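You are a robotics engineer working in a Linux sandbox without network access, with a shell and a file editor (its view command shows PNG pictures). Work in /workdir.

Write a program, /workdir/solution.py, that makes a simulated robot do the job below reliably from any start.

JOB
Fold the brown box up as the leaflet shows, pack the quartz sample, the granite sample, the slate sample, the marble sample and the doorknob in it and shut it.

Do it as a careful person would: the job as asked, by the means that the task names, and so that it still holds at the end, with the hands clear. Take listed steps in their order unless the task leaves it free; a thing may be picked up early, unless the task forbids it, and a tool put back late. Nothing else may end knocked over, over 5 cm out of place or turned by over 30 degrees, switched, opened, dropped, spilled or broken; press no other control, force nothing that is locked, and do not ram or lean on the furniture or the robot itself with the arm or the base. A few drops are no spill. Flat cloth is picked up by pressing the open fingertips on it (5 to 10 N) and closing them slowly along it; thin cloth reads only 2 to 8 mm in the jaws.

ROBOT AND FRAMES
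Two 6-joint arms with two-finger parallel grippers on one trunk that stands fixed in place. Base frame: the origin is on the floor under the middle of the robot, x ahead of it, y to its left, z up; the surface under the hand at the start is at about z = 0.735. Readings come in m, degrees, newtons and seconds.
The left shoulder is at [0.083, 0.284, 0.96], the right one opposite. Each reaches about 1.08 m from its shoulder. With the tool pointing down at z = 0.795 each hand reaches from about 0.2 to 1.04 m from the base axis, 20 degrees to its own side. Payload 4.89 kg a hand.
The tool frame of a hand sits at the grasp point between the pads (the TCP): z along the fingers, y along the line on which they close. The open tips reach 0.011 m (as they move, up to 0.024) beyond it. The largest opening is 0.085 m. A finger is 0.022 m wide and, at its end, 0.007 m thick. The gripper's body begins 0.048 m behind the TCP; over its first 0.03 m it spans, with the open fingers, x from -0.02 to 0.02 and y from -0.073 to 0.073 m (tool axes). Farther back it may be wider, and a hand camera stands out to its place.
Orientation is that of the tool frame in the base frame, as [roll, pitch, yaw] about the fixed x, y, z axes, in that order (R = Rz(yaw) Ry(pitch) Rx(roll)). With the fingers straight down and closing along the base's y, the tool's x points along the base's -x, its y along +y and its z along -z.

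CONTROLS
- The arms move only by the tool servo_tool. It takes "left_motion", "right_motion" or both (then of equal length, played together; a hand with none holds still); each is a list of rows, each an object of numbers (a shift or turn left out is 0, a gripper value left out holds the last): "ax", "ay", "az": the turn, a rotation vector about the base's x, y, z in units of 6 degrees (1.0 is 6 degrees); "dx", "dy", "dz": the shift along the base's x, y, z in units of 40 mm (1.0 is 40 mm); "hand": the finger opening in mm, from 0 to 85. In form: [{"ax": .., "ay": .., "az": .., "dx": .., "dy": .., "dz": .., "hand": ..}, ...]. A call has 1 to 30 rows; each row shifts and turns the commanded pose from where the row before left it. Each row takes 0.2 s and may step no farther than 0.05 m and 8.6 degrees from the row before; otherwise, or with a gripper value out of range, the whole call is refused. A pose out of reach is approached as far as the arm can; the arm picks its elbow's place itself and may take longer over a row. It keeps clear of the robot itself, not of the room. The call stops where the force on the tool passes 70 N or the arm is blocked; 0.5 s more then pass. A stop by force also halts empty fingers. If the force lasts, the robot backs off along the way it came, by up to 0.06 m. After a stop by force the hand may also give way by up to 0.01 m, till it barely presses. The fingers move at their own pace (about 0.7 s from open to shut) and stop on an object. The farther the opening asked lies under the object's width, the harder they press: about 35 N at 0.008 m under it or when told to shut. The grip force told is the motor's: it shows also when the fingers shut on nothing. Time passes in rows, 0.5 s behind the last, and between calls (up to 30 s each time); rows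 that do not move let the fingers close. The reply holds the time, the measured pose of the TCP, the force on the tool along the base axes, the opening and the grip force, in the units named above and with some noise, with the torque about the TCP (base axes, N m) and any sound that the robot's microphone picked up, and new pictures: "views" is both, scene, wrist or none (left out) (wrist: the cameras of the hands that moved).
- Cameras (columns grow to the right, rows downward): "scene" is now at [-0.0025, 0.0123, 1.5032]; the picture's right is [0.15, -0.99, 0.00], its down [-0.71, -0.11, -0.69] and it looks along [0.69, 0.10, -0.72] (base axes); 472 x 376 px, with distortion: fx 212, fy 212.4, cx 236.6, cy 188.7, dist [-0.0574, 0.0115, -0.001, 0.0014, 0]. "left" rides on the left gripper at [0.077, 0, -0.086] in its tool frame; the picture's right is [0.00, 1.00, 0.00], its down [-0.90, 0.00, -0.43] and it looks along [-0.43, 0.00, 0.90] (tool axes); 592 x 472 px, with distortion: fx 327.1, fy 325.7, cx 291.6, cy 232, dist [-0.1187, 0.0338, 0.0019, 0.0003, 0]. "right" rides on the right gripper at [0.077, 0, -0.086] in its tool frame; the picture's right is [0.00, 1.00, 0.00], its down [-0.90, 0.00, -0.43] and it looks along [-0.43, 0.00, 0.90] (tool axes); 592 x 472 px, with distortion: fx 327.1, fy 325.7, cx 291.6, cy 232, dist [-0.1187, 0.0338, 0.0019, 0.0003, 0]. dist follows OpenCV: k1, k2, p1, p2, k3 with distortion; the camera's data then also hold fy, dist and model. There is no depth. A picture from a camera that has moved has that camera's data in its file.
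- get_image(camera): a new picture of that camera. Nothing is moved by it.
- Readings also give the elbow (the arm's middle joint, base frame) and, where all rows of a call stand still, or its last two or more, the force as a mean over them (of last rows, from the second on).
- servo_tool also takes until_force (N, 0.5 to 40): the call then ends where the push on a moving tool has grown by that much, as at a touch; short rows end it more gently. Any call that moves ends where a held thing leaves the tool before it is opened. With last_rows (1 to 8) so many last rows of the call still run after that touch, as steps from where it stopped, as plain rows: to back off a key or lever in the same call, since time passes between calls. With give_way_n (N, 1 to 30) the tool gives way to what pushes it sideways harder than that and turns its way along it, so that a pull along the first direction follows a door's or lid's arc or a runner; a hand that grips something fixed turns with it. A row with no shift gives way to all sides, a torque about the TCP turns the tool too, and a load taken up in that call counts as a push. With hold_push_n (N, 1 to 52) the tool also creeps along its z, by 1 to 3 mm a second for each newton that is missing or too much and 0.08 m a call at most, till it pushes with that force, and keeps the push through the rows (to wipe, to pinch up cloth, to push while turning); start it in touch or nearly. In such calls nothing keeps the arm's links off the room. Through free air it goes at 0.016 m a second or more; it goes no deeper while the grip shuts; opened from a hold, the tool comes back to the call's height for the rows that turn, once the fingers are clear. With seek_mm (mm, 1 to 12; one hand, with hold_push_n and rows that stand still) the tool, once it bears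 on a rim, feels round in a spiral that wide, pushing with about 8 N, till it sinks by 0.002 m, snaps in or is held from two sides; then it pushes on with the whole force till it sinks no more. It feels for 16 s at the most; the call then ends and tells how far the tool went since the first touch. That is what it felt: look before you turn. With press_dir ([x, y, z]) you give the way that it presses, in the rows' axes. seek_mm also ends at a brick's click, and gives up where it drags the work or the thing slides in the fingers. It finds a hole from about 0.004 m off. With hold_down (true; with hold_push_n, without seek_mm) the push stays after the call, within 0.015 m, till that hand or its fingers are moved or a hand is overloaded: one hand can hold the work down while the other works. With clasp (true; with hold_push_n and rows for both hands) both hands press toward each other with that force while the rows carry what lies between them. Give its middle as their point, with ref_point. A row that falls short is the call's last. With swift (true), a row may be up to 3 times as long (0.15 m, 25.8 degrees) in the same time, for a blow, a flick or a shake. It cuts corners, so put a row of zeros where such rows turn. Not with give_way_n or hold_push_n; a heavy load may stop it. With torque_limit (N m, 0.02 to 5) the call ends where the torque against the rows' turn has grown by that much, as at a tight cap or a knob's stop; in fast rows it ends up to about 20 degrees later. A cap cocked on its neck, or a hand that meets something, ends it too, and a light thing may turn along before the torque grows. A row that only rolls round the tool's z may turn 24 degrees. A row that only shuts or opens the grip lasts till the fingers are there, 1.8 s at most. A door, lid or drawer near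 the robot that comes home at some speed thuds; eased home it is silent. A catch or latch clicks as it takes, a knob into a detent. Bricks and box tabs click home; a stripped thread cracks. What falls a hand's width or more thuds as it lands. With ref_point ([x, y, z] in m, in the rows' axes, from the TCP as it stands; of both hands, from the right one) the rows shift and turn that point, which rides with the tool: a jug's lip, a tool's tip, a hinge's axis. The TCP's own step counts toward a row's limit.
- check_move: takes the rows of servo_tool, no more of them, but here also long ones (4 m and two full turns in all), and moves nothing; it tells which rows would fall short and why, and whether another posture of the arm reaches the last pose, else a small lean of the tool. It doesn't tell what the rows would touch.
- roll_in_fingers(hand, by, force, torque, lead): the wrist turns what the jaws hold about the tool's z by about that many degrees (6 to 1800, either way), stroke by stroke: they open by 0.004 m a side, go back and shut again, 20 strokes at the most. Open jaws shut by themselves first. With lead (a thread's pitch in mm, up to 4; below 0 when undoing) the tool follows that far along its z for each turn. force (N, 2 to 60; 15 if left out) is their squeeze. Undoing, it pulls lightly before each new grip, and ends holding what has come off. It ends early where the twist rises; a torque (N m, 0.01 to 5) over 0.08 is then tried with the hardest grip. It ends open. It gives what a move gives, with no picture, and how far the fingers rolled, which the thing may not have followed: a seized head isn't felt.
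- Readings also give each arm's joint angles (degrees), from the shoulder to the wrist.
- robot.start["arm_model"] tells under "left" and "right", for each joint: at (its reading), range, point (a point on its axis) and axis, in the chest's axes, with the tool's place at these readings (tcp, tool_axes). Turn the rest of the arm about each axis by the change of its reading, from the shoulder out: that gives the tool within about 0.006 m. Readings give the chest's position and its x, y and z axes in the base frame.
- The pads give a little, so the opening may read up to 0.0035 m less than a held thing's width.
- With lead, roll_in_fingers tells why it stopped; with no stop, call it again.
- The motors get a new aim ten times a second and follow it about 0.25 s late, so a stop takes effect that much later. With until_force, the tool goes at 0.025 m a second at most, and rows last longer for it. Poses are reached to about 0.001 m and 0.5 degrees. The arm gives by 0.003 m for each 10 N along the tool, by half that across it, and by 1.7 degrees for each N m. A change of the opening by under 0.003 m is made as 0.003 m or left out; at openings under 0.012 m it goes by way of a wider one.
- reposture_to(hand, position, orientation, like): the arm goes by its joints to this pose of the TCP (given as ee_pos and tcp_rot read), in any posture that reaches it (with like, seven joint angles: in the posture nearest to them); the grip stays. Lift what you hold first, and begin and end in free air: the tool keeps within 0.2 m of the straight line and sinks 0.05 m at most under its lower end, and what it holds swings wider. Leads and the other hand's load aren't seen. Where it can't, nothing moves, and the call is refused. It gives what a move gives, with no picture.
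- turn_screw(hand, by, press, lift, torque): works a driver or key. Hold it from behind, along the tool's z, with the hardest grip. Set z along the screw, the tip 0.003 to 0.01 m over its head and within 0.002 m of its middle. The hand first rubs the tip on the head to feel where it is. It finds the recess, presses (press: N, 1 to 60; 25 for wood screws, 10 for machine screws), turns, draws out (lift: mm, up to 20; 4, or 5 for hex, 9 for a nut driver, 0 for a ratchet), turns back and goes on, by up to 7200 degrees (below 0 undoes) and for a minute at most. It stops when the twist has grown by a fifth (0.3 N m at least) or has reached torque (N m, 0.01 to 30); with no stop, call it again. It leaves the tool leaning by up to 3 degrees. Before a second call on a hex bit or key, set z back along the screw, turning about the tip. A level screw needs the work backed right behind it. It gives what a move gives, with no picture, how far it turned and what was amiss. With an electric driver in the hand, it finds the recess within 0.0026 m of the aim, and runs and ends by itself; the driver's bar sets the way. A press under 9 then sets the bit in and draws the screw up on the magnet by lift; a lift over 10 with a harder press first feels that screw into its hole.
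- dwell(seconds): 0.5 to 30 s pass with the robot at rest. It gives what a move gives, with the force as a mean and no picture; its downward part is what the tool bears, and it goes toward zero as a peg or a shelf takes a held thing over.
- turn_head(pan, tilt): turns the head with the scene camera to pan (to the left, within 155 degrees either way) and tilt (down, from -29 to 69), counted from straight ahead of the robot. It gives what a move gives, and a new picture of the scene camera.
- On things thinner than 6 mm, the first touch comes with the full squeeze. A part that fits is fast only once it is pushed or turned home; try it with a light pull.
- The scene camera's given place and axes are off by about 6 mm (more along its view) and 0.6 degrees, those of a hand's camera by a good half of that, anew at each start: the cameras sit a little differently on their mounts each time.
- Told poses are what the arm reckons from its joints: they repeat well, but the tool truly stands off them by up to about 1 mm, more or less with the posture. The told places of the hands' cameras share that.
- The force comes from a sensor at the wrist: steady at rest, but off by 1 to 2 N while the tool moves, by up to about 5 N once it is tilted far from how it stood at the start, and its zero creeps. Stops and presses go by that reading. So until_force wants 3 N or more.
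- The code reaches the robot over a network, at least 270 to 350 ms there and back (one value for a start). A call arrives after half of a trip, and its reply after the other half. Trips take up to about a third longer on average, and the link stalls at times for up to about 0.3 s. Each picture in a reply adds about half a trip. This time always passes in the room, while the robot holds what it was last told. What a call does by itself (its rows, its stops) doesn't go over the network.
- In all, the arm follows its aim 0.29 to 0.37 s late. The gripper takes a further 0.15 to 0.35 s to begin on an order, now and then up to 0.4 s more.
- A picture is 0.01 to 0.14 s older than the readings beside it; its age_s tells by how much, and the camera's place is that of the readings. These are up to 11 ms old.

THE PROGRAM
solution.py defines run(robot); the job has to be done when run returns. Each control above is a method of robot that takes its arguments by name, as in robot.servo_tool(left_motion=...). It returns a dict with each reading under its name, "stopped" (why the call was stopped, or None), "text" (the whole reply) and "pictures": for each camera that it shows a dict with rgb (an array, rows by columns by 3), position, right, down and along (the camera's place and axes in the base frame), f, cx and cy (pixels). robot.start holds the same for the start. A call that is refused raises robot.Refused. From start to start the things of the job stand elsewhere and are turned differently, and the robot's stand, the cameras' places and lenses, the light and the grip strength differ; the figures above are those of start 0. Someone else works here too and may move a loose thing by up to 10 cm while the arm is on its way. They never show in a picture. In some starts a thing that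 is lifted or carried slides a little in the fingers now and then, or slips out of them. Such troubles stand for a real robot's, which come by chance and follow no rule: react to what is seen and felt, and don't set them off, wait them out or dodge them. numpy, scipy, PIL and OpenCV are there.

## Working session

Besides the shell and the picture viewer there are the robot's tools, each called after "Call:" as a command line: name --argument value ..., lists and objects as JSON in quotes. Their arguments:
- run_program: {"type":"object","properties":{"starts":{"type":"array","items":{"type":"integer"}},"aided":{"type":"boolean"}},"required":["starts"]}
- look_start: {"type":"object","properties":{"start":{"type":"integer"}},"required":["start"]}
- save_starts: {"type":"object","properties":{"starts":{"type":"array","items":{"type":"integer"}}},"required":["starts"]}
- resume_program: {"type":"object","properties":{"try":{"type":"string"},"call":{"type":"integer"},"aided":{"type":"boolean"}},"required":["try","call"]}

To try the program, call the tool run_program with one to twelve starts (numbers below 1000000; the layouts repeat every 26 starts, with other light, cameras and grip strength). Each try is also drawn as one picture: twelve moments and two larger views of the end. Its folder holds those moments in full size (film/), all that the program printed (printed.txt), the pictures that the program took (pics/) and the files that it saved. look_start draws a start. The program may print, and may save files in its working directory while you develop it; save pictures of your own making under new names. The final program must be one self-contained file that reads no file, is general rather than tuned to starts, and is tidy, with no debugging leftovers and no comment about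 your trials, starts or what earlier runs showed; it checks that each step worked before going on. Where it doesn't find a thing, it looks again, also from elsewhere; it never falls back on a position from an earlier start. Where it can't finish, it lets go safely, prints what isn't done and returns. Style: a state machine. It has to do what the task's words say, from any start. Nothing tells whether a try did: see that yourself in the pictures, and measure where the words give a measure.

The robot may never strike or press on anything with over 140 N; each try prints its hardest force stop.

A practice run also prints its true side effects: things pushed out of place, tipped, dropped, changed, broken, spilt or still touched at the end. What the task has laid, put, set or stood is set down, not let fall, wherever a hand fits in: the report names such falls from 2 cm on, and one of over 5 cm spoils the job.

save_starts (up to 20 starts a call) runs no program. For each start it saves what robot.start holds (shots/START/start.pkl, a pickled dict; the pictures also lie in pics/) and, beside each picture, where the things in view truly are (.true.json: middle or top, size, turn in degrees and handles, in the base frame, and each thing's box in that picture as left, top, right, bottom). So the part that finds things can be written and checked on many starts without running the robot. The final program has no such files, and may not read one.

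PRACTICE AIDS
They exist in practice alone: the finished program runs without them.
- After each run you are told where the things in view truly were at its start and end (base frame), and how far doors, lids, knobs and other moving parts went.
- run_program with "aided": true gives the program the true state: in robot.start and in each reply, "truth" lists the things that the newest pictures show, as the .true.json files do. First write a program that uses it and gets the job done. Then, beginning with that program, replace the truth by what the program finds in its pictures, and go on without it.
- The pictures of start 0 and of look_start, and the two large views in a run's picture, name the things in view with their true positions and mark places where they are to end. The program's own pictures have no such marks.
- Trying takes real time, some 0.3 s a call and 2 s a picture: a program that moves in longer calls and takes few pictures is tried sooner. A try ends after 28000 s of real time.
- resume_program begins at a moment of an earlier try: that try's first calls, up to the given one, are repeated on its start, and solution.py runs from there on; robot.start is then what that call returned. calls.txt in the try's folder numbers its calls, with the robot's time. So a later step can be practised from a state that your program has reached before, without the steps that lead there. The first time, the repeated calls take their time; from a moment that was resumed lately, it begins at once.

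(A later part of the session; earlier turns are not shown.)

```bash
cd /workdir; cat dev/src/d_moves.py
```

```text
# ------------------------------------------------------------------ ways to free the card

def at_cloth(hands, tip, opening=0):
    """The left hand beyond the box, its wrist leaning away from the other arm and as far back as its reach needs."""
    return Pose(tip, leaning(back=np.interp(hands.frame.to_base(tip)[0], (960, 1110), (16, 38)), yaw=-10), opening)


def draw_off(hands, snag):
    """The left hand pinches cloth that is caught on the flat box and draws it off.

    Cloth that is caught in the wing's crease does not come out across it, but slides along it to its end.
    """
    def pull(*corners, most):
        """Whether the cloth has followed the hand through the corners without pulling back harder than most."""
        tip, force, slack = hands.pose('left').tip, 0, 0
        for corner in corners:
            while (way := np.linalg.norm(corner - tip)) > 1:
                tip = tip + (corner - tip) * min(1, (15 if force < 0.4 * most else 8) / way)
                hands.go('left', at_cloth(hands, tip), step=5, rest=1)
                force = np.linalg.norm((hands.force('left') - unloaded)[:2])
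                slack = slack + 1 if force < 3 else 0
                if force > most or slack > 1 and np.linalg.norm(tip - snag.handle) > 55:
                    return force < most
        return force < 10

    above = at_cloth(hands, snag.handle, 62)
    hands.go('left', at_height(above, 60), rest=2)
    unloaded = hands.force('left')
    hands.go('left', at_height(above, 3), touch=5)
    hands.gather('left')
    v = snag.handle[1]
    if snag.end < 0:
        free = pull(snag.handle + vec(95, 35, 26), most=32)
    else:
        free = (snag.tip[0] > 78 and pull(snag.handle + vec(65, 20, 17), most=11)
                or pull(vec(98, v + 25, 16), vec(104, max(v + 70, 350), 17), vec(125, max(v + 115, 395), 17), most=32))
    hands.go('left', at_cloth(hands, snag.handle + vec(free * (snag.depth + 10), 10, 20)), step=10)
    hands.grip('left', 60)
    hands.go('left', at_height(hands.pose('left'), 110), step=15)


# ------------------------------------------------------------------ ways to bend card

def astride(crease, lean):
    """Tool axes with the jaws across a crease and the wrist leaning outward, and the side of the outer finger."""
    side = np.sign(crease.out @ (X + Y))
    return leaning(right=-side * lean, yaw=-90 if abs(crease.out @ X) > 0.5 else 0), side


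def peel(hands, crease, length, lift=38, push=13):
    """Starts a panel that lies flat on the table: a left fingertip presses on its cut edge and carries it up."""
    axes, side = astride(crease, 7)

    def pose(angle, radius, z):
        return finger_at(crease.back(angle, radius) + z * Z, axes, 40, side)

    hands.go('left', pose(0, length + 7, 70), pose(0, length + 7, 5), rest=3)
    unloaded = hands.force('left')
    z, radius = -0.7, length - 4
    hands.go('left', pose(0, length + 6, z), step=3.5, rest=3)
    z += np.clip(0.3 * ((hands.force('left') - unloaded)[2] - 1.5), -0.5, 2)
    for _ in range(3):
        hands.go('left', pose(0, radius, z), step=3.5, rest=3)
        missing = push - (hands.force('left') - unloaded) @ crease.out
        if missing < 2:
            break
        radius -= min(4, GIVE * missing)
    hands.go('left', *[pose(angle, radius, z) for angle in np.linspace(0, lift, 7)[1:]], step=5, rest=2)
    carried = (hands.force('left') - unloaded) @ crease.out > 4
    hands.go('left', pose(0, length + 7, length * sin(lift)), step=15)
    return carried


def bend_over(hands, crease, length, start, top, seconds, lean, bite=10, opening=24, pinch=0):
    """The left hand's outer finger takes a panel by its edge and bends it over."""
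    axes, side = astride(crease, lean)

    def pose(angle, clear=0):
        if angle < 90 - lean:
            point = crease.back(angle, length + clear - np.interp(angle, [20, 50], [pinch, 0])) + bite * axes[:, 2]
        else:
            point = crease.back(angle, length - bite)
        return finger_at(point, axes, opening, side)

    outside = pose(start, clear=9 + pinch)
    hands.go('left', at_height(outside, max(hands.pose('left').tip[2], 30)), rest=3)
    hands.go('left', outside, step=20)
    hands.go('left', *map(pose, np.linspace(start, top, 17)), step=10, rest=2)
    hands.wait(seconds)
    away = finger_at(crease.point + length * crease.out + (length + 25) * Z, axes, opening, side)
    hands.go('left', *map(pose, np.linspace(top, min(top - 65, 70), 6)), away, step=20)


def bend_near_side(hands, start, top, seconds):
    """The shut right hand comes up under the side that overhangs the table and bends it over."""
    crease = crease_of('near side').moved(-40 * Y)

    def pose(angle):
        axes = leaning(back=np.interp(angle, [90, 160], [48, 20]), yaw=np.interp(angle, [60, 140], [20, 0]))
        return Pose(crease.back(angle, 36) + FINGER_HALF_WIDTH * axes[:, 0], axes)

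    hands.go('right', shifted(pose(start), u=-22, z=90), shifted(pose(start), u=-22))
    hands.go('right', *map(pose, np.linspace(start, top, 17)), step=12, rest=2)
    hands.wait(seconds)
    hands.go('right', *map(pose, np.linspace(top, 75, 5)[1:]), shifted(pose(75), u=-10, z=50), step=20)


def pushing(crease, angle, radius, axes, length, span):
    """The pose at which the shut fingers just touch a panel's outer face; span is its extent in z or v."""
    direction, normal = crease.direction(angle), crease.normal(angle)
    along = np.abs(np.cross(crease.out, crease.up))
    hull = SHUT_FINGERS @ axes.T
    outward, sideways = radius + hull @ direction, hull @ along
    behind = (outward > 0) & (outward < length) & (sideways > span[0]) & (sideways < span[1])
    return Pose(crease.back(angle, radius) - (hull @ normal)[behind].max() * normal, axes)


def sweep(hands, hand, pose, start, top, leave, seconds=0, step=12):
    """Comes down outside a standing panel, pushes it round to top and leaves upward from the angle leave."""
    hands.go(hand, at_height(pose(start), 85), at_height(pose(start), 60))
    if not hands.go(hand, pose(start), touch=8):
        raise Setback('the fingers came down on something')
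    hands.go(hand, *map(pose, np.linspace(start, top, int((top - start) / 13) + 2)[1:]), step=step, rest=3)
    hands.wait(seconds)
    back = np.linspace(top, leave, int((top - leave) / 22) + 2)[1:]
    hands.go(hand, *map(pose, back), at_height(pose(leave), 85), step=20)


def bend_ear(hands, name, start, top, seconds=0):
    """Folds an ear in from its standing side."""
    hand, axes, radius = ('right', leaning(30, 15), 38) if 'front' in name else ('left', leaning(-30), 34)
    crease = crease_of(name, {PANELS[name].parent: 90}).moved(24 * Z)
    sweep(hands, hand, lambda angle: pushing(crease, angle, radius, axes, 57, (-21, 22)), start, top, 60, seconds)


def nudge_side(hands, name, top):
    """Pushes a standing side to the angle top: inward from outside or, for less than 90, outward from inside."""
    crease = crease_of(name).moved(-50 * Y)
    if top < 90:
        crease, top = crease._replace(out=-crease.out), 180 - top
    sweep(hands, 'right', lambda angle: pushing(crease, angle, 36, leaning(30, 15), 48, (-40, 40)),
          65, top, 70, step=6)


LIFT_SPOT = vec(-60, -166.6, 0)


def raise_front_wall(hands, top):
    """The shut right hand lifts the front wall by a spot of the inner wall that overhangs the table."""
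    crease, axes = crease_of('front wall').moved(LIFT_SPOT[0] * X), leaning(back=50)
    radius = (LIFT_SPOT - crease.point) @ crease.out

    def pose(angle):
        point = crease.back(angle, radius) - FINGER_HALF_THICKNESS * sin(max(angle, 0)) * crease.normal(angle)
        return Pose(point + FINGER_HALF_WIDTH * axes[:, 0], axes)

    hands.go('right', shifted(pose(-11), u=-35, z=100), shifted(pose(-11), u=-35))
    hands.go('right', *map(pose, np.linspace(-11, top, 12)), step=16, rest=2)
    out = shifted(pose(0.4 * top), u=-35)
    hands.go('right', *map(pose, np.linspace(top, 0.4 * top, 5)[1:]), out, shifted(out, z=50), step=20)


ROLL_U = -15.0
WALL_V = -78.3              # the middle of the doubled front wall
TABS = 2                    # each clicks as it drops into its slot


def roll_front_wall(hands):
    """One right finger stands the front wall up and the other one rolls the inner wall down."""
    def behind(wall, top, lean):
        crease = crease_of('wall top', {'front wall': wall}).moved(ROLL_U * X)
        clear = max(0, FINGER_HALF_THICKNESS * sin(wall + top + lean))
        return finger_at(crease.back(top, 33) - clear * crease.normal(top), leaning(lean), 46, 1)

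    def astride_wall(lean, z, opening):
        return finger_at(vec(ROLL_U, -83.1, z), leaning(lean), opening, -1)

    start = behind(30, 8, 28)
    hands.go('right', shifted(start, v=-25, z=80), shifted(start, v=-25), behind(36, 10, 30))
    hands.go('right', behind(55, 12, 40), behind(72, 18, 50), behind(85, 28, 55), astride_wall(55, 36, 46), step=12)
    for lean, z, opening in ((45, 30, 46), (35, 25, 46), (22, 22, 46), (10, 22, 36), (0, 5, 36), (0, 5, 24)):
        hands.go('right', astride_wall(lean, z, opening), step=5, turn=4, rest=2)
        if hands.force('right')[2] > 25:
            raise Setback('the inner wall does not roll')


def pinch_front_wall(hands):
    """Pinches the inner wall to the front wall. Its tabs may wedge on the base; a little lift frees them."""
    pinch = Pose(vec(ROLL_U, WALL_V + 1, 5), DOWN)
    for _ in range(4):
        hands.go('right', pinch, step=2, rest=6)
        if hands.opening('right') > 11:
            hands.go('right', shifted(pinch, z=5), step=2, rest=3)
        if hands.opening('right') < 11:
            return
        hands.go('right', shifted(pinch, v=6)._replace(opening=24), step=3, rest=3)
    raise Setback('the inner wall does not close up')


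def press_tabs_home(hands):
    """The left hand presses on the wall's top while the right one eases its pinch and pinches again."""
    pinch = hands.pose('right')
    above = Pose(vec(48, pinch.tip[1] - 1, 62), leaning(-35, yaw=-35))
    hands.go('left', shifted(above, v=60, z=25), above, rest=2)
    hands.go('left', at_height(above, WALL_TOP - 4), step=3, rest=2)
    for _ in range(4):
        hands.go('right', pinch._replace(opening=14), rest=6)
        if hands.clicks >= TABS:
            break
        hands.go('right', pinch, rest=6)
    hands.go('left', above, shifted(above, v=100, z=40))
    hands.go('right', pinch._replace(opening=30), rest=5)
    hands.rise('right', 70)


def press_front_wall(hands, u, depth):
    """Presses on the wall's top to send its tabs home."""
    above = Pose(vec(u, WALL_V, 62), DOWN)
    hands.go('right', at_height(above, 70), above, rest=3)
    hands.go('right', at_height(above, WALL_TOP - depth), step=3, rest=3)
    hands.rise('right', 75)


def under_lid(wall, lid, u, radius):
    """The shut left hand behind the lid's end, for these angles of back wall and lid."""
    lean, bite = 50, 15
    axes, crease = leaning(-lean), crease_of('lid', {'back wall': wall}).moved(u * X)
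    edge = crease.back(lid, radius)
    tip = edge + bite * (axes[:, 2] if wall + lid < 90 - lean else -crease.direction(lid))
    return Pose(tip + FINGER_HALF_THICKNESS * np.clip((180 - wall - lid - lean) / 15, -1, 1) * axes[:, 1], axes)


def raise_back_wall(hands, top):
    """Swings back wall and lid up by the wing that overhangs the table, and lets them sink back."""
    def pose(wall):
        return under_lid(wall, 0, -92, 141.7)

    hands.go('left', shifted(pose(-2), v=30, z=90), shifted(pose(-2), v=25))
    hands.go('left', *map(pose, np.linspace(-2, top, 13)), step=18, rest=2)
    hands.go('left', *map(pose, (80, 65, 50, 35, 25)), shifted(pose(25), v=70), step=30)


def over_corner(lid, radius=56, back=0):
    """The open left hand with one finger behind the back wall and the other on the lid."""
    opening = 70
    point = crease_of('lid', {'back wall': 90}).back(lid, radius)
    axes = leaning(-np.degrees(np.arccos((83.1 - point[1]) / opening)))
    return finger_at(point - back * axes[:, 2], axes, opening, -1)


def swing_lid_over(hands, wall):
    """Stands the back wall up and creases the lid, so that both stay leaning over the box."""
    start = max(8, wall - 19)
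    low = under_lid(start, 0, 0, 153.1)
    hands.go('left', shifted(low, v=40, z=90), shifted(low, v=30))
    hands.go('left', *[under_lid(angle, 0, 0, 153.1) for angle in np.linspace(start, 90, 9)],
             *[under_lid(90, angle, 0, 153.1) for angle in (10, 20, 30, 40, 50, 60, 68)], step=18, rest=2)
    hands.go('left', *[under_lid(90, angle, 0, 153.1) for angle in (55, 40, 25, 10)], over_corner(40, back=90),
             step=25)


def tuck_lid(hands, lid):
    """The left hand brings the lid down while the right one pushes its flap in past the front wall.

    The finger on the lid leads: the one behind the back wall would push the box along if it came first.
    """
    def at_flap(v, z):
        return Pose(vec(0, v, z) - FINGER_HALF_THICKNESS * leaning(15)[:, 1], leaning(15))

    lead = np.clip(lid + 20, 50, 66)
    hands.move(left=[over_corner(40, back=90)], right=[at_flap(-150, 120)])
    hands.move(left=[over_corner(lead - 12, back=55), over_corner(lead, back=25), over_corner(66, back=8),
                     over_corner(66)],
               right=[at_flap(-135, 110), at_flap(-125, 85), at_flap(-125, 85), at_flap(-110, 80)], step=10, rest=2)
    hands.go('right', at_flap(-88, 79), at_flap(-75, 69), at_flap(-60, 62), step=5, rest=2)
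    for angle, radius, v, z in ((74, 56, -61, 58), (80, 58, -66, 57), (85, 60, -69, 57)):
        hands.move(left=[over_corner(angle, radius)], right=[at_flap(v, z)], step=4, turn=2, rest=2)
    hands.go('right', at_flap(-95, 58), at_flap(-110, 100), step=10)
    hands.go('left', over_corner(91, 62), step=4, turn=2, rest=2)
    hands.go('left', over_corner(91, 62, back=80), step=10)


def press_lid(hands):
    above = Pose(vec(0, -55, 100), leaning(20))
    hands.go('right', above, at_height(above, 62))
    hands.go('right', at_height(above, WALL_TOP - 1), step=3, rest=2)
    hands.go('right', above, step=10)
```

```bash
cd /workdir; sed -n 1,330p dev/src/e_job.py
```

```text
# ------------------------------------------------------------------ the job

SIDES = ('near side', 'far side')
FRONT_EARS = ('near front ear', 'far front ear')
BACK_EARS = ('near back ear', 'far back ear')
WINGS = ('near wing', 'far wing')
LID = ('lid', 'flap') + WINGS
SET_SHARE = 0.55            # the share of a bend that the card keeps
EAR_BENT_BACK = -28         # bending a side over bends its ears back against the end walls
OVERHANG_X = 46.0           # the base's middle lies this far from the table's edge while the box is folded
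PLACES = dict(zip(THINGS, ((-33, -37), (33, -37), (-33, 15), (33, 15), (0, 55))))
LOWEST_V = -19              # with a full grip the hand gets no nearer to the front wall
SHALLOW = 17                # with the fingertips this high the gripper's body clears the walls
SQUEEZE = 12                # an opening well under the width of any thing
Grip = namedtuple('Grip', 'solid pose width hang')

FRONT_LOCKED = {'front wall': 90, 'wall top': 81, 'inner wall': 98, **dict.fromkeys(SIDES + FRONT_EARS, 90)}
FRONT_SPRUNG = [{'front wall': 52, 'wall top': top, 'inner wall': inner, **dict.fromkeys(SIDES + FRONT_EARS, 87)}
                for top, inner in ((45, 55), (45, 20), (15, 5))]
LID_SHUT = {'back wall': 88, 'lid': 92, 'flap': 87}
LID_SPRUNG = {'back wall': 53, 'lid': 45, 'flap': 66}

OVER_BLANK = Pose(vec(18, 60, 250), leaning(back=1), 85)
OVER_FRONT = Pose(vec(15, -100, 185), leaning(12))
OVER_BACK = Pose(vec(15, 125, 185), leaning(-12))
OVER_LID = Pose(vec(10, 285, 185), leaning(-15))
OVER_TRAY = Pose(vec(15, -30, 185), leaning(8))
LEFT_ASIDE = Pose(vec(0, 370, 150), DOWN)


def gripping(kind, yaw):
    """Tool axes for gripping a thing. The knob lies farthest away, so for it the wrist leans more."""
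    return leaning(back=18 if kind == 'knob' else 10, yaw=yaw)


class Job:
    """The state machine. A state attempts one step, looks at what came of it and returns the next state's name."""

    STEPS = {
        'survey': 'find the box and the things to pack',
        'free_blank': 'get the flat box free of the cloth',
        'place_blank': 'slide the flat box to the edge of the table',
        'calibrate': 'measure the flat box closely',
        'fold_far_side': 'fold the far side up',
        'fold_near_side': 'fold the near side up',
        'fold_front_ears': 'fold the front ears in',
        'square_sides': 'square the sides',
        'raise_front': 'raise the front wall',
        'roll_front': 'roll the inner wall in',
        'lock_front': 'lock the inner wall',
        'shift_box': 'slide the box over to the things',
        'fold_back_ears': 'fold the back ears in',
        'raise_back': 'raise the back wall',
        'hold_lid': 'lay the lid back',
        'fold_wings': 'fold the wings in',
        'fold_flap': 'fold the flap in',
        'free_lid': 'let go of the lid',
        'pack': 'pack the samples and the doorknob',
        'swing_lid': 'swing the lid over',
        'shut_lid': 'shut the lid',
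        'slide_back': 'slide the box back from the edge',
    }
    MOST_VISITS = {'free_blank': 10, 'place_blank': 16, 'fold_front_ears': 7, 'fold_back_ears': 7, 'fold_wings': 7,
                   'pack': 18}

    def __init__(self, robot):
        self.hands, self.eyes = Hands(robot), Eyes()
        self.angles = self.eyes.angles
        self.troubles = (Setback, robot.Refused)
        self.state, self.visits = 'survey', Counter()
        self.holder = self.goal_y = self.fallen = self.free_spot = None
        self.things, self.bent_to, self.snags, self.snag_depths = {}, {}, [], {}

    def run(self):
        try:
            while self.state != 'done':
                self.visits[self.state] += 1
                if self.visits[self.state] > self.MOST_VISITS.get(self.state, 5):
                    raise Setback('it does not come right')
                self.state = getattr(self, self.state)()
            print('The box is folded, packed and shut.')
        except self.troubles as trouble:
            self.give_up(trouble)

    @contextmanager
    def attempt(self):
        """Moves that may go wrong: the hands then back off, and the state goes on to look."""
        try:
            yield
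        except self.troubles as trouble:
            print(f'Trouble while trying to {self.STEPS[self.state]}: {trouble}')
            self.back_off()

    def back_off(self):
        """Lifts each hand that is not holding the work down clear of it."""
        for hand in HANDS:
            if hand != self.holder:
                try:
                    if self.hands.grips(hand):
                        self.release(hand)
                    self.hands.rise(hand, 110)
                except self.troubles as trouble:
                    print(f'Could not lift the {hand} hand: {trouble}')

    def release(self, hand):
        """Sets down what the hand grips, right where it is, and opens."""
        self.hands.go(hand, at_height(self.hands.pose(hand), 3), step=3, touch=4)
        self.hands.grip(hand, min(85, round(self.hands.opening(hand)) + 10))

    def give_up(self, trouble):
        self.holder = None
        self.back_off()
        steps = list(self.STEPS)
        print(f'Could not {self.STEPS[self.state]}: {trouble}.')
        print('Not done: ' + '; '.join(self.STEPS[step] for step in steps[steps.index(self.state):]) + '.')

    # ---- looking, holding and sliding

    def view(self, hand, pose=None):
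        if pose:
            with self.attempt():
                self.hands.settle(hand, pose)
        return View(hand, self.hands.picture(hand), self.hands.opening(hand), self.eyes.mounts[hand])

    def over_table(self, x, y, height, lean):
        """The open hand over a spot that is given in the base frame."""
        frame = self.hands.frame
        return Pose(frame.from_base(vec(x, y, TABLE_Z + height)), frame.axes.T @ leaning(back=lean), 85)

    def look(self, hand, pose, *names, panels=PANELS, cases=({},)):
        """Measures the box's place and the named panels' angles, from elsewhere if need be."""
        aside = 50 if hand == 'left' else -50
        for shift, least_fit in (((0, 0, 0), 0.15), ((0, 0, 70), 0.13), ((-30, aside, 40), 0.11), ((0, 0, 20), 0.08)):
            view = self.view(hand, shifted(pose, *shift))
            if self.eyes.track(view, names, panels, cases, least_fit):
                self.hands.frame = self.eyes.frame
                return view
        raise Setback('the box is not to be seen')

    def bears(self, hand):
        return self.holder == hand and self.hands.force(hand)[2] > 15

    def hold(self, hand, pose, newtons=35):
        if not self.bears(hand):
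            self.let_go()
            self.hands.go(hand, at_height(pose, 95), pose)
            self.hands.hold_down(hand, newtons)
            self.holder = hand

    def hold_base(self):
        self.hold('left', Pose(vec(10, 40, 8), leaning(-35)))

    def let_go(self, height=75):
        if self.holder:
            hand, self.holder = self.holder, None
            self.hands.rise(hand, height)

    @property
    def goal(self):
        return Frame(self.eyes.edge + OVERHANG_X, self.goal_y, 0)

    def is_placed(self, slack=1.0):
        """Whether the box lies square to the table's edge and overhangs it by as much as it should."""
        return np.all(np.abs(np.subtract(self.eyes.frame, self.goal)) < slack * vec(7, 15, 2.5))

    def drag_box(self, right_v, goal):
        """Both hands press on the box and slide it to the goal."""
        hands = self.hands
        left, right = Pose(vec(10, 205, 7), leaning(-8, 8)), Pose(vec(10, right_v, 7), leaning(20, 18))
        self.let_go(90)
        hands.move(left=[at_height(left, 90), left], right=[at_height(right, 90), right])
        hands.drag(goal, left=left, right=right)
        self.eyes.frame = goal
        hands.rise('left', 75)
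        hands.rise('right', 75)

    def next_bend(self, name, first, wanted, most):
        """How far to bend a panel: as far as first, and on later tries by what it has fallen short."""
        if name in self.bent_to and self.angles[name] > 0.7 * wanted:
            first = self.bent_to[name] + max(0, wanted - self.angles[name]) / SET_SHARE
        self.bent_to[name] = min(first, most)
        return self.bent_to[name]

    def fold_off_table(self, name, crease, top, seconds, lean, bite):
        """Bends a panel over with the left hand, peeling it off the table first if it still lies there."""
        length, rest = reach_of(name), self.angles[name]
        if rest < 15 and not any(peel(self.hands, crease, length, push=push) for push in (15, 19)):
            raise Setback(f'the {name} slips off the fingertip')
        start = max(np.degrees(np.arcsin((bite + 4) / length)), min(rest - 15, 60))
        bend_over(self.hands, crease, length, start, top, seconds, lean, bite)
        self.angles[name] = SET_SHARE * top

    # ---- getting ready

    def survey(self):
        """Finds the flat box, the table's edge and the things."""
        for spot in (None, (700, 220), (620, 120), (800, 300)):
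            view = self.view('left', spot and self.over_table(*spot, 330, lean=3))
            if self.eyes.find_blank(view) and self.eyes.find_edge(view):
                break
        else:
            raise Setback('no flat box is to be seen on a table')
        self.hands.frame = self.eyes.frame
        self.find_things(list(THINGS), self.eyes.frame.y - 290)
        self.goal_y = max(thing.frame.y for thing in self.things.values()) + 250
        return 'place_blank'

    def find_things(self, names, y):
        """Looks over the table about this y, from one place after another, until the named things are sure."""
        found = []
        for dx, dy, height, lean in ((0, 0, 250, 8), (-20, 60, 210, 4), (60, -40, 200, 14), (0, 110, 250, 8),
                                     (0, -110, 250, 8), (-70, 0, 250, 0)):
            view = self.view('right', self.over_table(self.eyes.edge + 130 + dx, y + dy, height, lean))
            found = distinct(found + self.eyes.things(view))
            self.things = named(found, names)
            if sum(thing.fit > SURE_FIT for thing in self.things.values()) == len(names):
                return
        if not self.things:
            raise Setback('nothing is to be seen of the ' + ', the '.join(names))

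    def place_blank(self):
        """Drags the flat box square to the table's edge, so that its near panels can be reached from below."""
        hands, eyes = self.hands, self.eyes
        self.let_go()
        hands.go('right', self.over_table(eyes.edge + 60, self.goal_y - 330, 200, lean=8))
        view = self.view('left', OVER_BLANK)
        if not eyes.find_blank(view):
            return 'survey'
        eyes.find_edge(view)
        hands.frame, self.snags = eyes.frame, eyes.cloth_on_blank(view)
        if self.snags:
            return 'free_blank'
        if self.is_placed():
            return 'calibrate'
        with self.attempt():
            self.drag_box(-105, self.goal)
        return 'place_blank'

    def free_blank(self):
        """A short drag leaves loose cloth behind. Cloth that lies far in, or has stayed as far in, is caught."""
        hands = self.hands
        caught = [snag for snag in self.snags if snag.depth > self.snag_depths.get(snag.end, 22) - 10]
        self.snag_depths.update({snag.end: snag.depth for snag in caught[:1] or self.snags})
        with self.attempt():
            if caught:
                hands.go('left', at_height(at_cloth(hands, caught[0].handle, 62), 130))
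                self.hold('right', Pose(vec(-25, -8, 9), leaning(back=36, yaw=65)), newtons=45)
                draw_off(hands, caught[0])
            else:
                self.drag_box(-105, Frame(*hands.frame.to_base(-28 * X)[:2], hands.frame.yaw))
        return 'place_blank'

    def calibrate(self):
        """Views of the flat box with each hand turned two ways tell how the cameras sit and where the box is."""
        views = [self.view('left', OVER_BLANK), self.view('left', Pose(vec(0, 70, 220), leaning(yaw=-90)))]
        self.hands.go('left', Pose(vec(90, 200, 170), leaning(yaw=-90), 40))
        views += [self.view('right', Pose(vec(0, -70, 220), leaning(back=5, yaw=90))),
                  self.view('right', Pose(vec(5, -60, 205), leaning(14, 6)))]
        if not self.eyes.calibrate(views, self.eyes.frame):
            return 'place_blank'
        self.eyes.find_edge(views[0])
        self.hands.frame = self.eyes.frame
        return 'fold_far_side'

    # ---- folding, in the leaflet's order

    def fold_far_side(self):
        with self.attempt():
            self.hold('right', Pose(vec(-18, -30, 8), leaning(40)))
            top = self.next_bend('far side', 165, 88, 174)
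            self.fold_off_table('far side', crease_of('far side').moved(30 * Y), top, 8, lean=10, bite=12)
            self.angles.update({'far front ear': EAR_BENT_BACK, 'far back ear': EAR_BENT_BACK})
        self.look('left', Pose(vec(30, 90, 185), leaning(yaw=-90), 24), 'far side')
        return 'fold_near_side' if self.angles['far side'] > 83 else 'fold_far_side'

    def fold_near_side(self):
        with self.attempt():
            if not self.is_placed(4):
                self.drag_box(0, self.goal)
            else:
                if self.holder == 'right':
                    self.let_go()
                self.hands.go('right', Pose(vec(-130, -90, 110), leaning(back=40, yaw=20)))
                self.hold_base()
                top = self.next_bend('near side', 164, 88, 174)
                bend_near_side(self.hands, min(self.angles['near side'] - 22, 60), top, 8)
                self.angles.update({'near side': 89, 'near front ear': EAR_BENT_BACK, 'near back ear': EAR_BENT_BACK})
        self.look('right', OVER_FRONT, *SIDES, *FRONT_EARS)
        return 'fold_front_ears' if self.angles['near side'] > 83 else 'fold_near_side'

    def fold_ear(self, name, first, wanted):
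        start = min(self.angles[name] - 17, 55 if self.angles[name] > 50 else EAR_BENT_BACK - 17)
        top = self.next_bend(name, first, wanted, 175)
        bend_ear(self.hands, name, start, top, 3 * (top == 175))
        self.angles[name] = wanted

    def fold_front_ears(self):
        """Folds one ear for each visit. A side that leans inward would drive its ear into the base."""
        with self.attempt():
            self.hold_base()
            ear = next(name for name in FRONT_EARS if self.angles[name] < 74)
            if self.angles[PANELS[ear].parent] > 91.5:
                nudge_side(self.hands, PANELS[ear].parent, 72)
            self.fold_ear(ear, 160, 83)
        self.look('right', OVER_FRONT, *SIDES, *FRONT_EARS)
        return 'square_sides' if min(self.angles[name] for name in FRONT_EARS) >= 74 else 'fold_front_ears'

    def square_sides(self):
        """Folding the ears pulls the sides outward, and then the ears stand too high for the wall top."""
        tries = self.visits['square_sides']
        with self.attempt():
            self.hold_base()
            for name in reversed(SIDES):
                if self.angles[name] < 88:
                    nudge_side(self.hands, name, 90 + 7 * tries)
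        self.look('right', OVER_FRONT, *SIDES, *FRONT_EARS)
        return 'raise_front' if min(self.angles[name] for name in SIDES) > 87.5 - 1.5 * tries else 'square_sides'

    def raise_front(self):
        with self.attempt():
            if not self.is_placed(3) or self.hands.frame.to_base(LIFT_SPOT)[0] > self.eyes.edge - 5:
                self.drag_box(0, self.goal)
            else:
                self.hold_base()
                raise_front_wall(self.hands, 85)
                self.angles.update({'front wall': 41, 'wall top': 3, 'inner wall': 1})
        self.look('right', OVER_FRONT, *SIDES, *FRONT_EARS, 'front wall')
        return 'roll_front' if self.angles['front wall'] > 34 else 'raise_front'
```

```bash
cd /workdir; sed -n 330,610p dev/src/e_job.py; ps aux | head -30
```

```text
    def roll_front(self):
        self.hands.clicks = 0
        with self.attempt():
            self.hold_base()
            roll_front_wall(self.hands)
            pinch_front_wall(self.hands)
            self.let_go()
            press_tabs_home(self.hands)
        return self.check_front()

    def lock_front(self):
        """Presses along the top of a wall that stands, but whose tabs have not both been heard to go home."""
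        with self.attempt():
            self.hold_base()
            for u in (ROLL_U, 40, -40):
                if self.hands.clicks < TABS:
                    press_front_wall(self.hands, u, 1 + 3 * self.visits['lock_front'])
        return self.check_front()

    def check_front(self):
        self.look('right', OVER_FRONT, cases=[FRONT_LOCKED] + FRONT_SPRUNG)
        if self.angles['front wall'] < 90:
            return 'roll_front'
        return 'shift_box' if self.hands.clicks >= TABS or self.visits['lock_front'] > 1 else 'lock_front'

    def shift_box(self):
        """Draws the box toward the things by its front wall, so that the right hand can reach the lid."""
        hands = self.hands
        if self.visits['shift_box'] == 1:
            self.find_things(list(THINGS), self.goal_y - 284)
            self.goal_y = min(self.goal_y, max(thing.frame.y for thing in self.things.values()) + 155)
        pinch = Pose(vec(ROLL_U, WALL_V, 15), DOWN, 30)
        with self.attempt():
            self.let_go(100)
            hands.go('right', at_height(pinch, 80), at_height(pinch, 60))
            if not hands.go('right', pinch, touch=8):
                raise Setback('the fingers came down on something')
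            hands.go('right', pinch._replace(opening=0), rest=6)
            hands.frame = self.eyes.frame = self.goal
            hands.go('right', pinch._replace(opening=0), step=12, rest=2)
            hands.go('right', pinch, rest=5)
            hands.rise('right', 90)
        self.look('left', OVER_BACK, *BACK_EARS)
        return 'fold_back_ears' if self.is_placed(1.5) else 'shift_box'

    def hold_tray(self):
        self.hold('right', Pose(vec(0, 5, 8), leaning(22)))

    def fold_back_ears(self):
        """Folds one ear for each visit."""
        with self.attempt():
            for ear in [name for name in BACK_EARS if self.angles[name] < 84][:1]:
                self.hold_tray()
                self.fold_ear(ear, 174, 92)
        self.look('left', OVER_BACK, *BACK_EARS)
        if not self.is_placed(3):
            return 'shift_box'
        return 'raise_back' if min(self.angles[name] for name in BACK_EARS) >= 84 else 'fold_back_ears'

    def raise_back(self):
        with self.attempt():
            self.hold_tray()
            raise_back_wall(self.hands, 97)
            self.hands.rise('left', 150)
            self.angles['back wall'] = 34
        self.look('left', shifted(OVER_LID, v=30, z=50), 'back wall')
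        return 'hold_lid' if self.angles['back wall'] > 22 else 'raise_back'

    def hold_lid(self):
        """The right hand presses the lid down on the table; the light tray rocks up behind it."""
        hands, axes = self.hands, leaning(35, 10)
        with self.attempt():
            self.let_go(110)
            hands.move(left=[LEFT_ASIDE], right=[Pose(vec(0, 120, 190), axes)])
            hands.go('right', Pose(vec(0, 175, 140), axes))
            hands.go('right', Pose(vec(0, 190, 60), axes), Pose(vec(0, 190, 10), axes), step=15)
            hands.hold_down('right')
            self.holder = 'right'
        if not self.bears('right'):
            self.look('right', OVER_TRAY, 'back wall')
            return 'hold_lid'
        self.angles['back wall'] = 0
        return self.check_lid()

    def check_lid(self, *names):
        """Looks at the lid that the right hand holds down and tells what it still needs."""
        if not self.bears('right'):
            self.holder = None
            self.back_off()
            self.look('right', OVER_TRAY, 'back wall')
            return 'hold_lid'
        self.hands.rise('left', 110)
        self.look('left', OVER_LID, *names, panels=LID)
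        if min(self.angles[name] for name in WINGS) < 88:
            return 'fold_wings'
        return 'fold_flap' if self.angles['flap'] < 56 else 'free_lid'

    def fold_wings(self):
        """Folds one wing for each visit."""
        hands = self.hands
        name = next(name for name in WINGS if self.angles[name] < 88)
        crease, seconds = crease_of(name), 5 if name in self.bent_to else 2
        with self.attempt():
            hands.go('left', Pose(vec(0, 260, 110) + 110 * crease.out, leaning(yaw=-90), 40))
            if name == 'near wing':
                start = np.clip(self.angles[name] - 15, 0, 50)
                bend_over(hands, crease, reach_of(name), start, 178, seconds, lean=22, opening=40, pinch=4)
            else:
                self.fold_off_table(name, crease, 178, seconds, lean=12, bite=10)
            self.angles[name], self.bent_to[name] = 98, 178
        return self.check_lid(name)

    def fold_flap(self):
        """The flap is left short of square: pressing on the inner wall, it is what keeps the lid shut."""
        with self.attempt():
            self.fold_off_table('flap', crease_of('flap'), self.next_bend('flap', 130, 66, 150), 0, lean=12, bite=10)
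        return self.check_lid('flap')

    def free_lid(self):
        hands, pose = self.hands, self.hands.pose('right')
        with self.attempt():
            hands.go('left', LEFT_ASIDE)
            self.holder = None
            hands.settle('right', shifted(pose, v=-10, z=50), shifted(pose, v=-60, z=130), step=20)
        self.angles['back wall'] = 30
        return 'pack'

    # ---- packing

    def pack(self):
        """Looks into the box and fills the first free place. What has fallen is picked up and set down anew."""
        inside = self.eyes.contents(self.look('right', OVER_TRAY, 'back wall'))
        filled = [name for name in THINGS if name != self.fallen and any(self.lies_at(thing, name) for thing in inside)]
        all_in = sorted(thing.solid.kind for thing in inside) == sorted(kind for kind, _ in THINGS.values())
        if len(filled) == len(THINGS) or all_in and not self.fallen:
            return 'swing_lid'
        name, self.fallen = self.fallen or next(name for name in THINGS if name not in filled), None
        alike = [other for other in THINGS if THINGS[other][0] == THINGS[name][0] and other not in filled]
        strays = [thing for thing in inside
                  if thing.solid.kind == THINGS[name][0] and not any(self.lies_at(thing, other) for other in filled)]
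        just_seen = bool(strays) or name not in self.things
        if not strays and just_seen:
            self.find_things(alike, self.eyes.frame.y - 190)
        thing = strays[0] if strays else self.things.pop(name if name in self.things else next(iter(self.things)))
        with self.attempt():
            others = [other for other in inside + list(self.things.values()) if apart(other, thing.frame) > 20]
            if not self.put(self.pick(thing, others, just_seen), *PLACES[name]):
                self.fallen = name
                self.eyes.falls.append(self.hands.tcp('right')[0][:2])
        return 'pack'

    def spot_of(self, thing):
        """A thing's u, v and yaw."""
        frame = self.eyes.frame
        return *frame.from_base(vec(*thing.frame[:2], 0))[:2], wrapped(thing.frame.yaw - frame.yaw, 180)

    def lies_at(self, thing, name):
        solid, (u, v, yaw) = thing.solid, self.spot_of(thing)
        square = solid.kind == 'knob' or abs(yaw) < 15
        low = thing.floor + solid.top[:, 2].max() < WALL_TOP - 10
        near = np.all(np.abs(vec(u, v) - PLACES[name]) < (9, 9 + (FLAT[1] - solid.width) / 2))
        return solid.kind == THINGS[name][0] and square and low and near

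    def grips_for(self, thing):
        """Ways to grip a thing, the best first: across it or along it, deep or shallow, wide or tight."""
        solid, (u, v, yaw) = thing.solid, self.spot_of(thing)
        deep, yaw = thing.floor + solid.middle - 4, 0 if solid.length == solid.width else yaw
        for turn, off, z, room in product((0, 90), (0, 7, -7), (deep, max(deep, SHALLOW)), (18, 8)):
            axes, width = gripping(solid.kind, wrapped(yaw + turn, 180)), solid.length if turn else solid.width
            tip = vec(u, v, z) + (7 * axes[:, 2] + off * axes[:, 0]) * (1, 1, 0)
            yield Grip(solid, Pose(tip, axes, width + room), width, z - thing.floor - solid.foot[:, 2].min())

    def has_room(self, pose, others):
        """Whether the fingers are clear of the box's walls and of the other things."""
        hull = finger_hull(pose)
        blocked = (hull[:, 2] < WALL_TOP - 1) & (np.abs(np.abs(hull[:, :2]).max(axis=1) - 78) < 5)
        for other in others:
            within = other.frame.from_base(self.eyes.frame.to_base(hull - other.floor * Z))
            blocked |= np.all(np.abs(within) < np.abs(other.solid.top).max(axis=0), axis=1)
        return not blocked.any()

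    def pick(self, thing, others, just_seen):
        """Looks at a thing closely and grips it; returns the grip."""
        hands, pose = self.hands, next(self.grips_for(thing)).pose
        view = self.view('right', pose._replace(tip=pose.tip - 105 * pose.axes[:, 2]))
        thing = self.eyes.closer(view, thing) or just_seen and thing.fit > 0.2 and thing
        if not thing:
            raise Setback('the thing is no longer where it was')
        grip = next((grip for grip in self.grips_for(thing) if self.has_room(grip.pose, others)), None)
        if grip is None:
            raise Setback('there is no room for the fingers')
        hands.go('right', at_height(grip.pose, 80), shifted(grip.pose, z=28))
        if not hands.go('right', grip.pose, touch=6) and hands.pose('right').tip[2] > grip.pose.tip[2] + 5:
            raise Setback('the fingers came down on something')
        width = round(hands.grip('right', SQUEEZE))
        if not hands.grips('right'):
            hands.grip('right', grip.pose.opening)
            raise Setback('the thing is not in the grip')
        self.free_spot = self.free_spot or thing
        return grip._replace(width=max(width, thing.solid.width))

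    def set_down(self, pose, lowest, opening):
        """Lowers the held thing until it touches, and opens."""
        self.hands.go('right', at_height(pose, lowest), step=3, touch=4)
        self.hands.go('right', self.hands.pose('right')._replace(opening=opening), rest=4)

    def put(self, grip, u, v):
        """Carries the held thing to its place; returns whether it got there.

        A sample that is gripped by its ends does not fit in. It is set down on the board, to be gripped anew.
        """
        hands, start, high = self.hands, self.hands.pose('right'), WALL_TOP + 9 + grip.hang
        by_its_ends = grip.width > FLAT[0] - 8
        if by_its_ends:
            goal = start._replace(tip=vec(*self.spot_of(self.free_spot)[:2], BOARD + grip.hang))
        else:
            axes = gripping(grip.solid.kind, 90 * (grip.solid.kind == 'knob'))
            goal = start._replace(tip=vec(u, max(v, LOWEST_V), CARD + grip.hang) + 7 * axes[:, 2] * (1, 1, 0), axes=axes)
        path = [at_height(start, high), at_height(goal, high)]
        if start.tip[1] < -135 and not by_its_ends:
            over_wall = [goal._replace(tip=vec(15, v, z)) for v, z in ((-135, high), (-60, high), (-48, high - 10))]
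            path = [at_height(start, high - 24), *over_wall, at_height(goal, high - 12)]
        hands.go('right', *path, shifted(goal, z=25), step=25, carrying=True)
        if not hands.grips('right'):
            print('The thing has slipped out of the fingers.')
            hands.rise('right', 85)
            return False
        self.set_down(goal, goal.tip[2] - 6, grip.width + 8)
        if v < LOWEST_V and not by_its_ends:
            hands.go('right', at_height(hands.pose('right'), SHALLOW), rest=1)
            hands.grip('right', SQUEEZE)
            lifted = shifted(hands.pose('right'), z=3)
            moved = shifted(lifted, v=v - LOWEST_V)
            hands.go('right', lifted, moved, step=6)
            self.set_down(moved, SHALLOW - 5, grip.width + 6)
        hands.go('right', at_height(hands.pose('right'), 85), step=20)
        return not by_its_ends

    # ---- shutting

    def swing_lid(self):
        aside = Pose(vec(15, -170, 200), leaning(25))
        with self.attempt():
            self.hands.go('right', aside)
            swing_lid_over(self.hands, self.angles['back wall'])
            self.angles.update({'back wall': 51, 'lid': 34})
        self.look('right', aside, 'back wall', 'lid')
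        return 'shut_lid' if self.angles['back wall'] + self.angles['lid'] > 65 else 'swing_lid'

    def lid_is_shut(self):
        self.look('right', OVER_TRAY, 'lid', cases=(LID_SHUT, LID_SPRUNG))
        return self.angles['back wall'] + self.angles['lid'] > 175

    def shut_lid(self):
        with self.attempt():
            tuck_lid(self.hands, self.angles['lid'])
            press_lid(self.hands)
        self.hands.go('left', Pose(vec(0, 260, 170), leaning(-15), 70))
        return 'slide_back' if self.lid_is_shut() else 'shut_lid'

    def slide_back(self):
        """Pushes the shut box by its near side until it stands wholly on the table."""
        hands = self.hands
        push = Pose(vec(-78 - FINGER_HALF_WIDTH, 0, 16), leaning(back=15), 85)
        travel = self.eyes.edge + 90 - hands.frame.x
        with self.attempt():
            hands.go('right', shifted(push, u=-20, z=70), shifted(push, u=-20))
            hands.go('right', shifted(push, u=travel), step=8)
            hands.go('right', shifted(push, u=travel - 20), shifted(push, u=travel - 20, z=70))
            hands.frame = self.eyes.frame = hands.frame._replace(x=hands.frame.x + travel)
        if not self.lid_is_shut():
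            return 'shut_lid'
        return 'done' if hands.frame.x > self.eyes.edge + 77 else 'slide_back'


def run(robot):
    Job(robot).run()
USER       PID %CPU %MEM    VSZ   RSS TTY      STAT START   TIME COMMAND
root         1  0.2  0.3  66096 14156 ?        S<Ll Dec30   3:25 /process_api --firecracker-init --addr 0.0.0.0:2024 --max-ws-buffer-size 32768 --block-local-connections --log-vsock-port 5002 --control-vsock-port 5001 --listen-vsock-port 2024 --tcp-readiness-only --auth-required
root         2  0.0  0.0      0     0 ?        S    Dec30   0:00 [kthreadd]
root         3  0.0  0.0      0     0 ?        S    Dec30   0:00 [pool_workqueue_release]
root         4  0.0  0.0      0     0 ?        I<   Dec30   0:00 [kworker/R-rcu_gp]
root         5  0.0  0.0      0     0 ?        I<   Dec30   0:00 [kworker/R-sync_wq]
root         6  0.0  0.0      0     0 ?        I<   Dec30   0:00 [kworker/R-kvfree_rcu_reclaim]
root         7  0.0  0.0      0     0 ?        I<   Dec30   0:00 [kworker/R-slub_flushwq]
root         8  0.0  0.0      0     0 ?        I<   Dec30   0:00 [kworker/R-netns]
root        10  0.0  0.0      0     0 ?        I<   Dec30   0:00 [kworker/0:0H-kblockd]
root        13  0.0  0.0      0     0 ?        I<   Dec30   0:00 [kworker/R-mm_percpu_wq]
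root        14  0.0  0.0      0     0 ?        S    Dec30   0:00 [ksoftirqd/0]
root        15  0.0  0.0      0     0 ?        I    Dec30   0:05 [rcu_preempt]
root        16  0.0  0.0      0     0 ?        S    Dec30   0:00 [rcu_exp_par_gp_kthread_worker/0]
root        17  0.0  0.0      0     0 ?        S    Dec30   0:00 [rcu_exp_gp_kthread_worker]
root        18  0.0  0.0      0     0 ?        S    Dec30   0:00 [migration/0]
root        19  0.0  0.0      0     0 ?        I<   Dec30   0:00 [kworker/R-vmap_drain]
root        20  0.0  0.0      0     0 ?        I<   Dec30   0:00 [kworker/R-vmap_drain_helpers]
root        21  0.0  0.0      0     0 ?        S    Dec30   0:00 [cpuhp/0]
root        22  0.0  0.0      0     0 ?        S    Dec30   0:00 [cpuhp/1]
root        23  0.0  0.0      0     0 ?        S    Dec30   0:00 [migration/1]
root        24  0.0  0.0      0     0 ?        S    Dec30   0:00 [ksoftirqd/1]
root        26  0.0  0.0      0     0 ?        I<   Dec30   0:00 [kworker/1:0H-kblockd]
root        27  0.0  0.0      0     0 ?        S    Dec30   0:00 [kdevtmpfs]
root        28  0.0  0.0      0     0 ?        I<   Dec30   0:00 [kworker/R-inet_frag_wq]
root        29  0.0  0.0      0     0 ?        I    Dec30   0:00 [rcu_tasks_kthread]
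root        30  0.0  0.0      0     0 ?        I    Dec30   0:00 [rcu_tasks_rude_kthread]
root        31  0.0  0.0      0     0 ?        I<   Dec30   0:00 [kworker/R-cgroup_pidlist_destroy]
root        32  0.0  0.0      0     0 ?        S    Dec30   0:00 [kauditd]
root        33  0.0  0.0      0     0 ?        S<   Dec30   0:00 [pr/ttyS0]
```

```bash
cd /workdir; ps aux | grep -v "\[" | tail -15; ls runs | tail -40; ls shots; cat dev/cl.py; cat dev/ps.sh; ls -la /tmp/mem.log
```

```text
USER       PID %CPU %MEM    VSZ   RSS TTY      STAT START   TIME COMMAND
root         1  0.2  0.3  67376 14172 ?        S<Ll Dec30   3:25 /process_api --firecracker-init --addr 0.0.0.0:2024 --max-ws-buffer-size 32768 --block-local-connections --log-vsock-port 5002 --control-vsock-port 5001 --listen-vsock-port 2024 --tcp-readiness-only --auth-required
agent      434  0.0  0.0   6076  3592 ?        Ss   Dec30   0:00 bash /dev/fd/3
agent    11734  0.0  0.0   5816  3008 ?        S    Dec30   0:00 bash /dev/fd/3
agent    15652  0.0  0.0   7696  3436 ?        S    00:52   0:00 sleep 5
agent    15657  0.0  0.0   6076  3328 ?        S    00:52   0:00 bash /dev/fd/3
agent    15658  0.0  0.0   5816  2840 ?        S    00:52   0:00 bash /dev/fd/3
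agent    15660  0.0  0.1   7112  4228 ?        R    00:52   0:00 ps aux
agent    15662  0.0  0.0   7696  3380 ?        S    00:52   0:00 tail -15
040_start0
040_start1
040_start2
040_start4
040_start7
040_start8
041_start11
041_start13
041_start2
041_start7
041_start8
041_start9
042_start0
042_start1
042_start15
042_start16
042_start18
042_start3
043_start22
043_start24
045_start17
045_start22
045_start24
045_start48
045_start50
045_start76
046_start10
046_start17
046_start22
046_start24
046_start5
046_start6
047_start20
047_start23
047_start25
047_start36
047_start48
047_start50
047_start74
047_start76
0
1
10
11
12
13
14
15
16
17
18
19
2
20
21
22
23
24
25
3
4
48
5
50
6
7
76
8
9
import sys; sys.path.insert(0,'/workdir/dev')
from rect import *
ims=[]
for run in sys.argv[1:]:
    for r in [r for r in records(run) if r['kind']=='cloth_on_blank'][:12]:
        e=S.Eyes(); e.mounts=r['pre']['mounts']; v=mkview(r['views'][0],e); e.frame=S.Frame(*r['frame']); sn=e.cloth_on_blank(v)
        k=1.1; U,V=np.meshgrid(np.arange(40,230,1/k),np.arange(350,30,-1/k))
        P=v.project(e.frame.to_base(np.c_[U.ravel(),V.ravel(),np.full(U.size,3)])).reshape(*U.shape,2).astype(np.float32)
        im=cv2.remap((255*(v.rgb/255.)**.8).astype(np.uint8),P[...,0],P[...,1],cv2.INTER_CUBIC); px=lambda a,b:(int((a-40)*k),int((350-b)*k))
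        for p in S.PANELS.values(): cv2.polylines(im,[np.array([px(*q) for q in p.outline])],True,(255,255,255),1)
        for s in sn:
            cv2.circle(im,px(*s.tip[:2]),3,(255,0,0),-1); cv2.putText(im,f'{s.depth:.0f}',px(42,s.tip[1]),0,.45,(0,0,0),1)
            for d in (-31,31): cv2.line(im,px(s.handle[0]-11-.17*d,s.handle[1]+d),px(s.handle[0]+11-.17*d,s.handle[1]+d),(0,255,0),2)
        ims.append(label(im,f"{run[9:]}:{r['n']}"))
montage(ims,7)
#!/bin/bash
# compact pull story
for r in "$@"; do echo "== $r"; grep -E "free_blank|cloth_on|PRINT" /workdir/runs/$r/trace.txt | grep -v SNAP | python3 -c "
import sys,re
for l in sys.stdin:
    if l.startswith('#'):
        m=re.findall(r'([LR])\[([^\]]*)\] f\[([^\]]*)\] w([\d.]+)(g?)',l); b=re.search(r' b\[([^\]]*)\] (\S+)',l); a=re.search(r'leant on something, up to (\d+)',l)
        f=lambda s:','.join('%.0f'%float(x) for x in s.split())
        print(l.split()[0][1:]+' '+' '.join(f'{h}{f(p)} f{f(q)}'+(f' w{float(w):.0f}' if 0<float(w)<60 else '') for h,p,q,w,g in m)+(f' b{f(b.group(1))},{b.group(2)}' if b and (abs(float(b.group(2)))>1.5 or max(abs(float(x)) for x in b.group(1).split())>6) else '')+(f' LEAN{a.group(1)}' if a else '')+(' OOR' if 'out of reach' in l else ''),end='; ')
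    else: print('\n'+re.sub(r' +',' ',l.strip())[:140].replace('EYES cloth_on_blank','C').replace('cpu 0.0',''))
"; done
-rw-r--r-- 1 agent agent 9278 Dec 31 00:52 /tmp/mem.log
```

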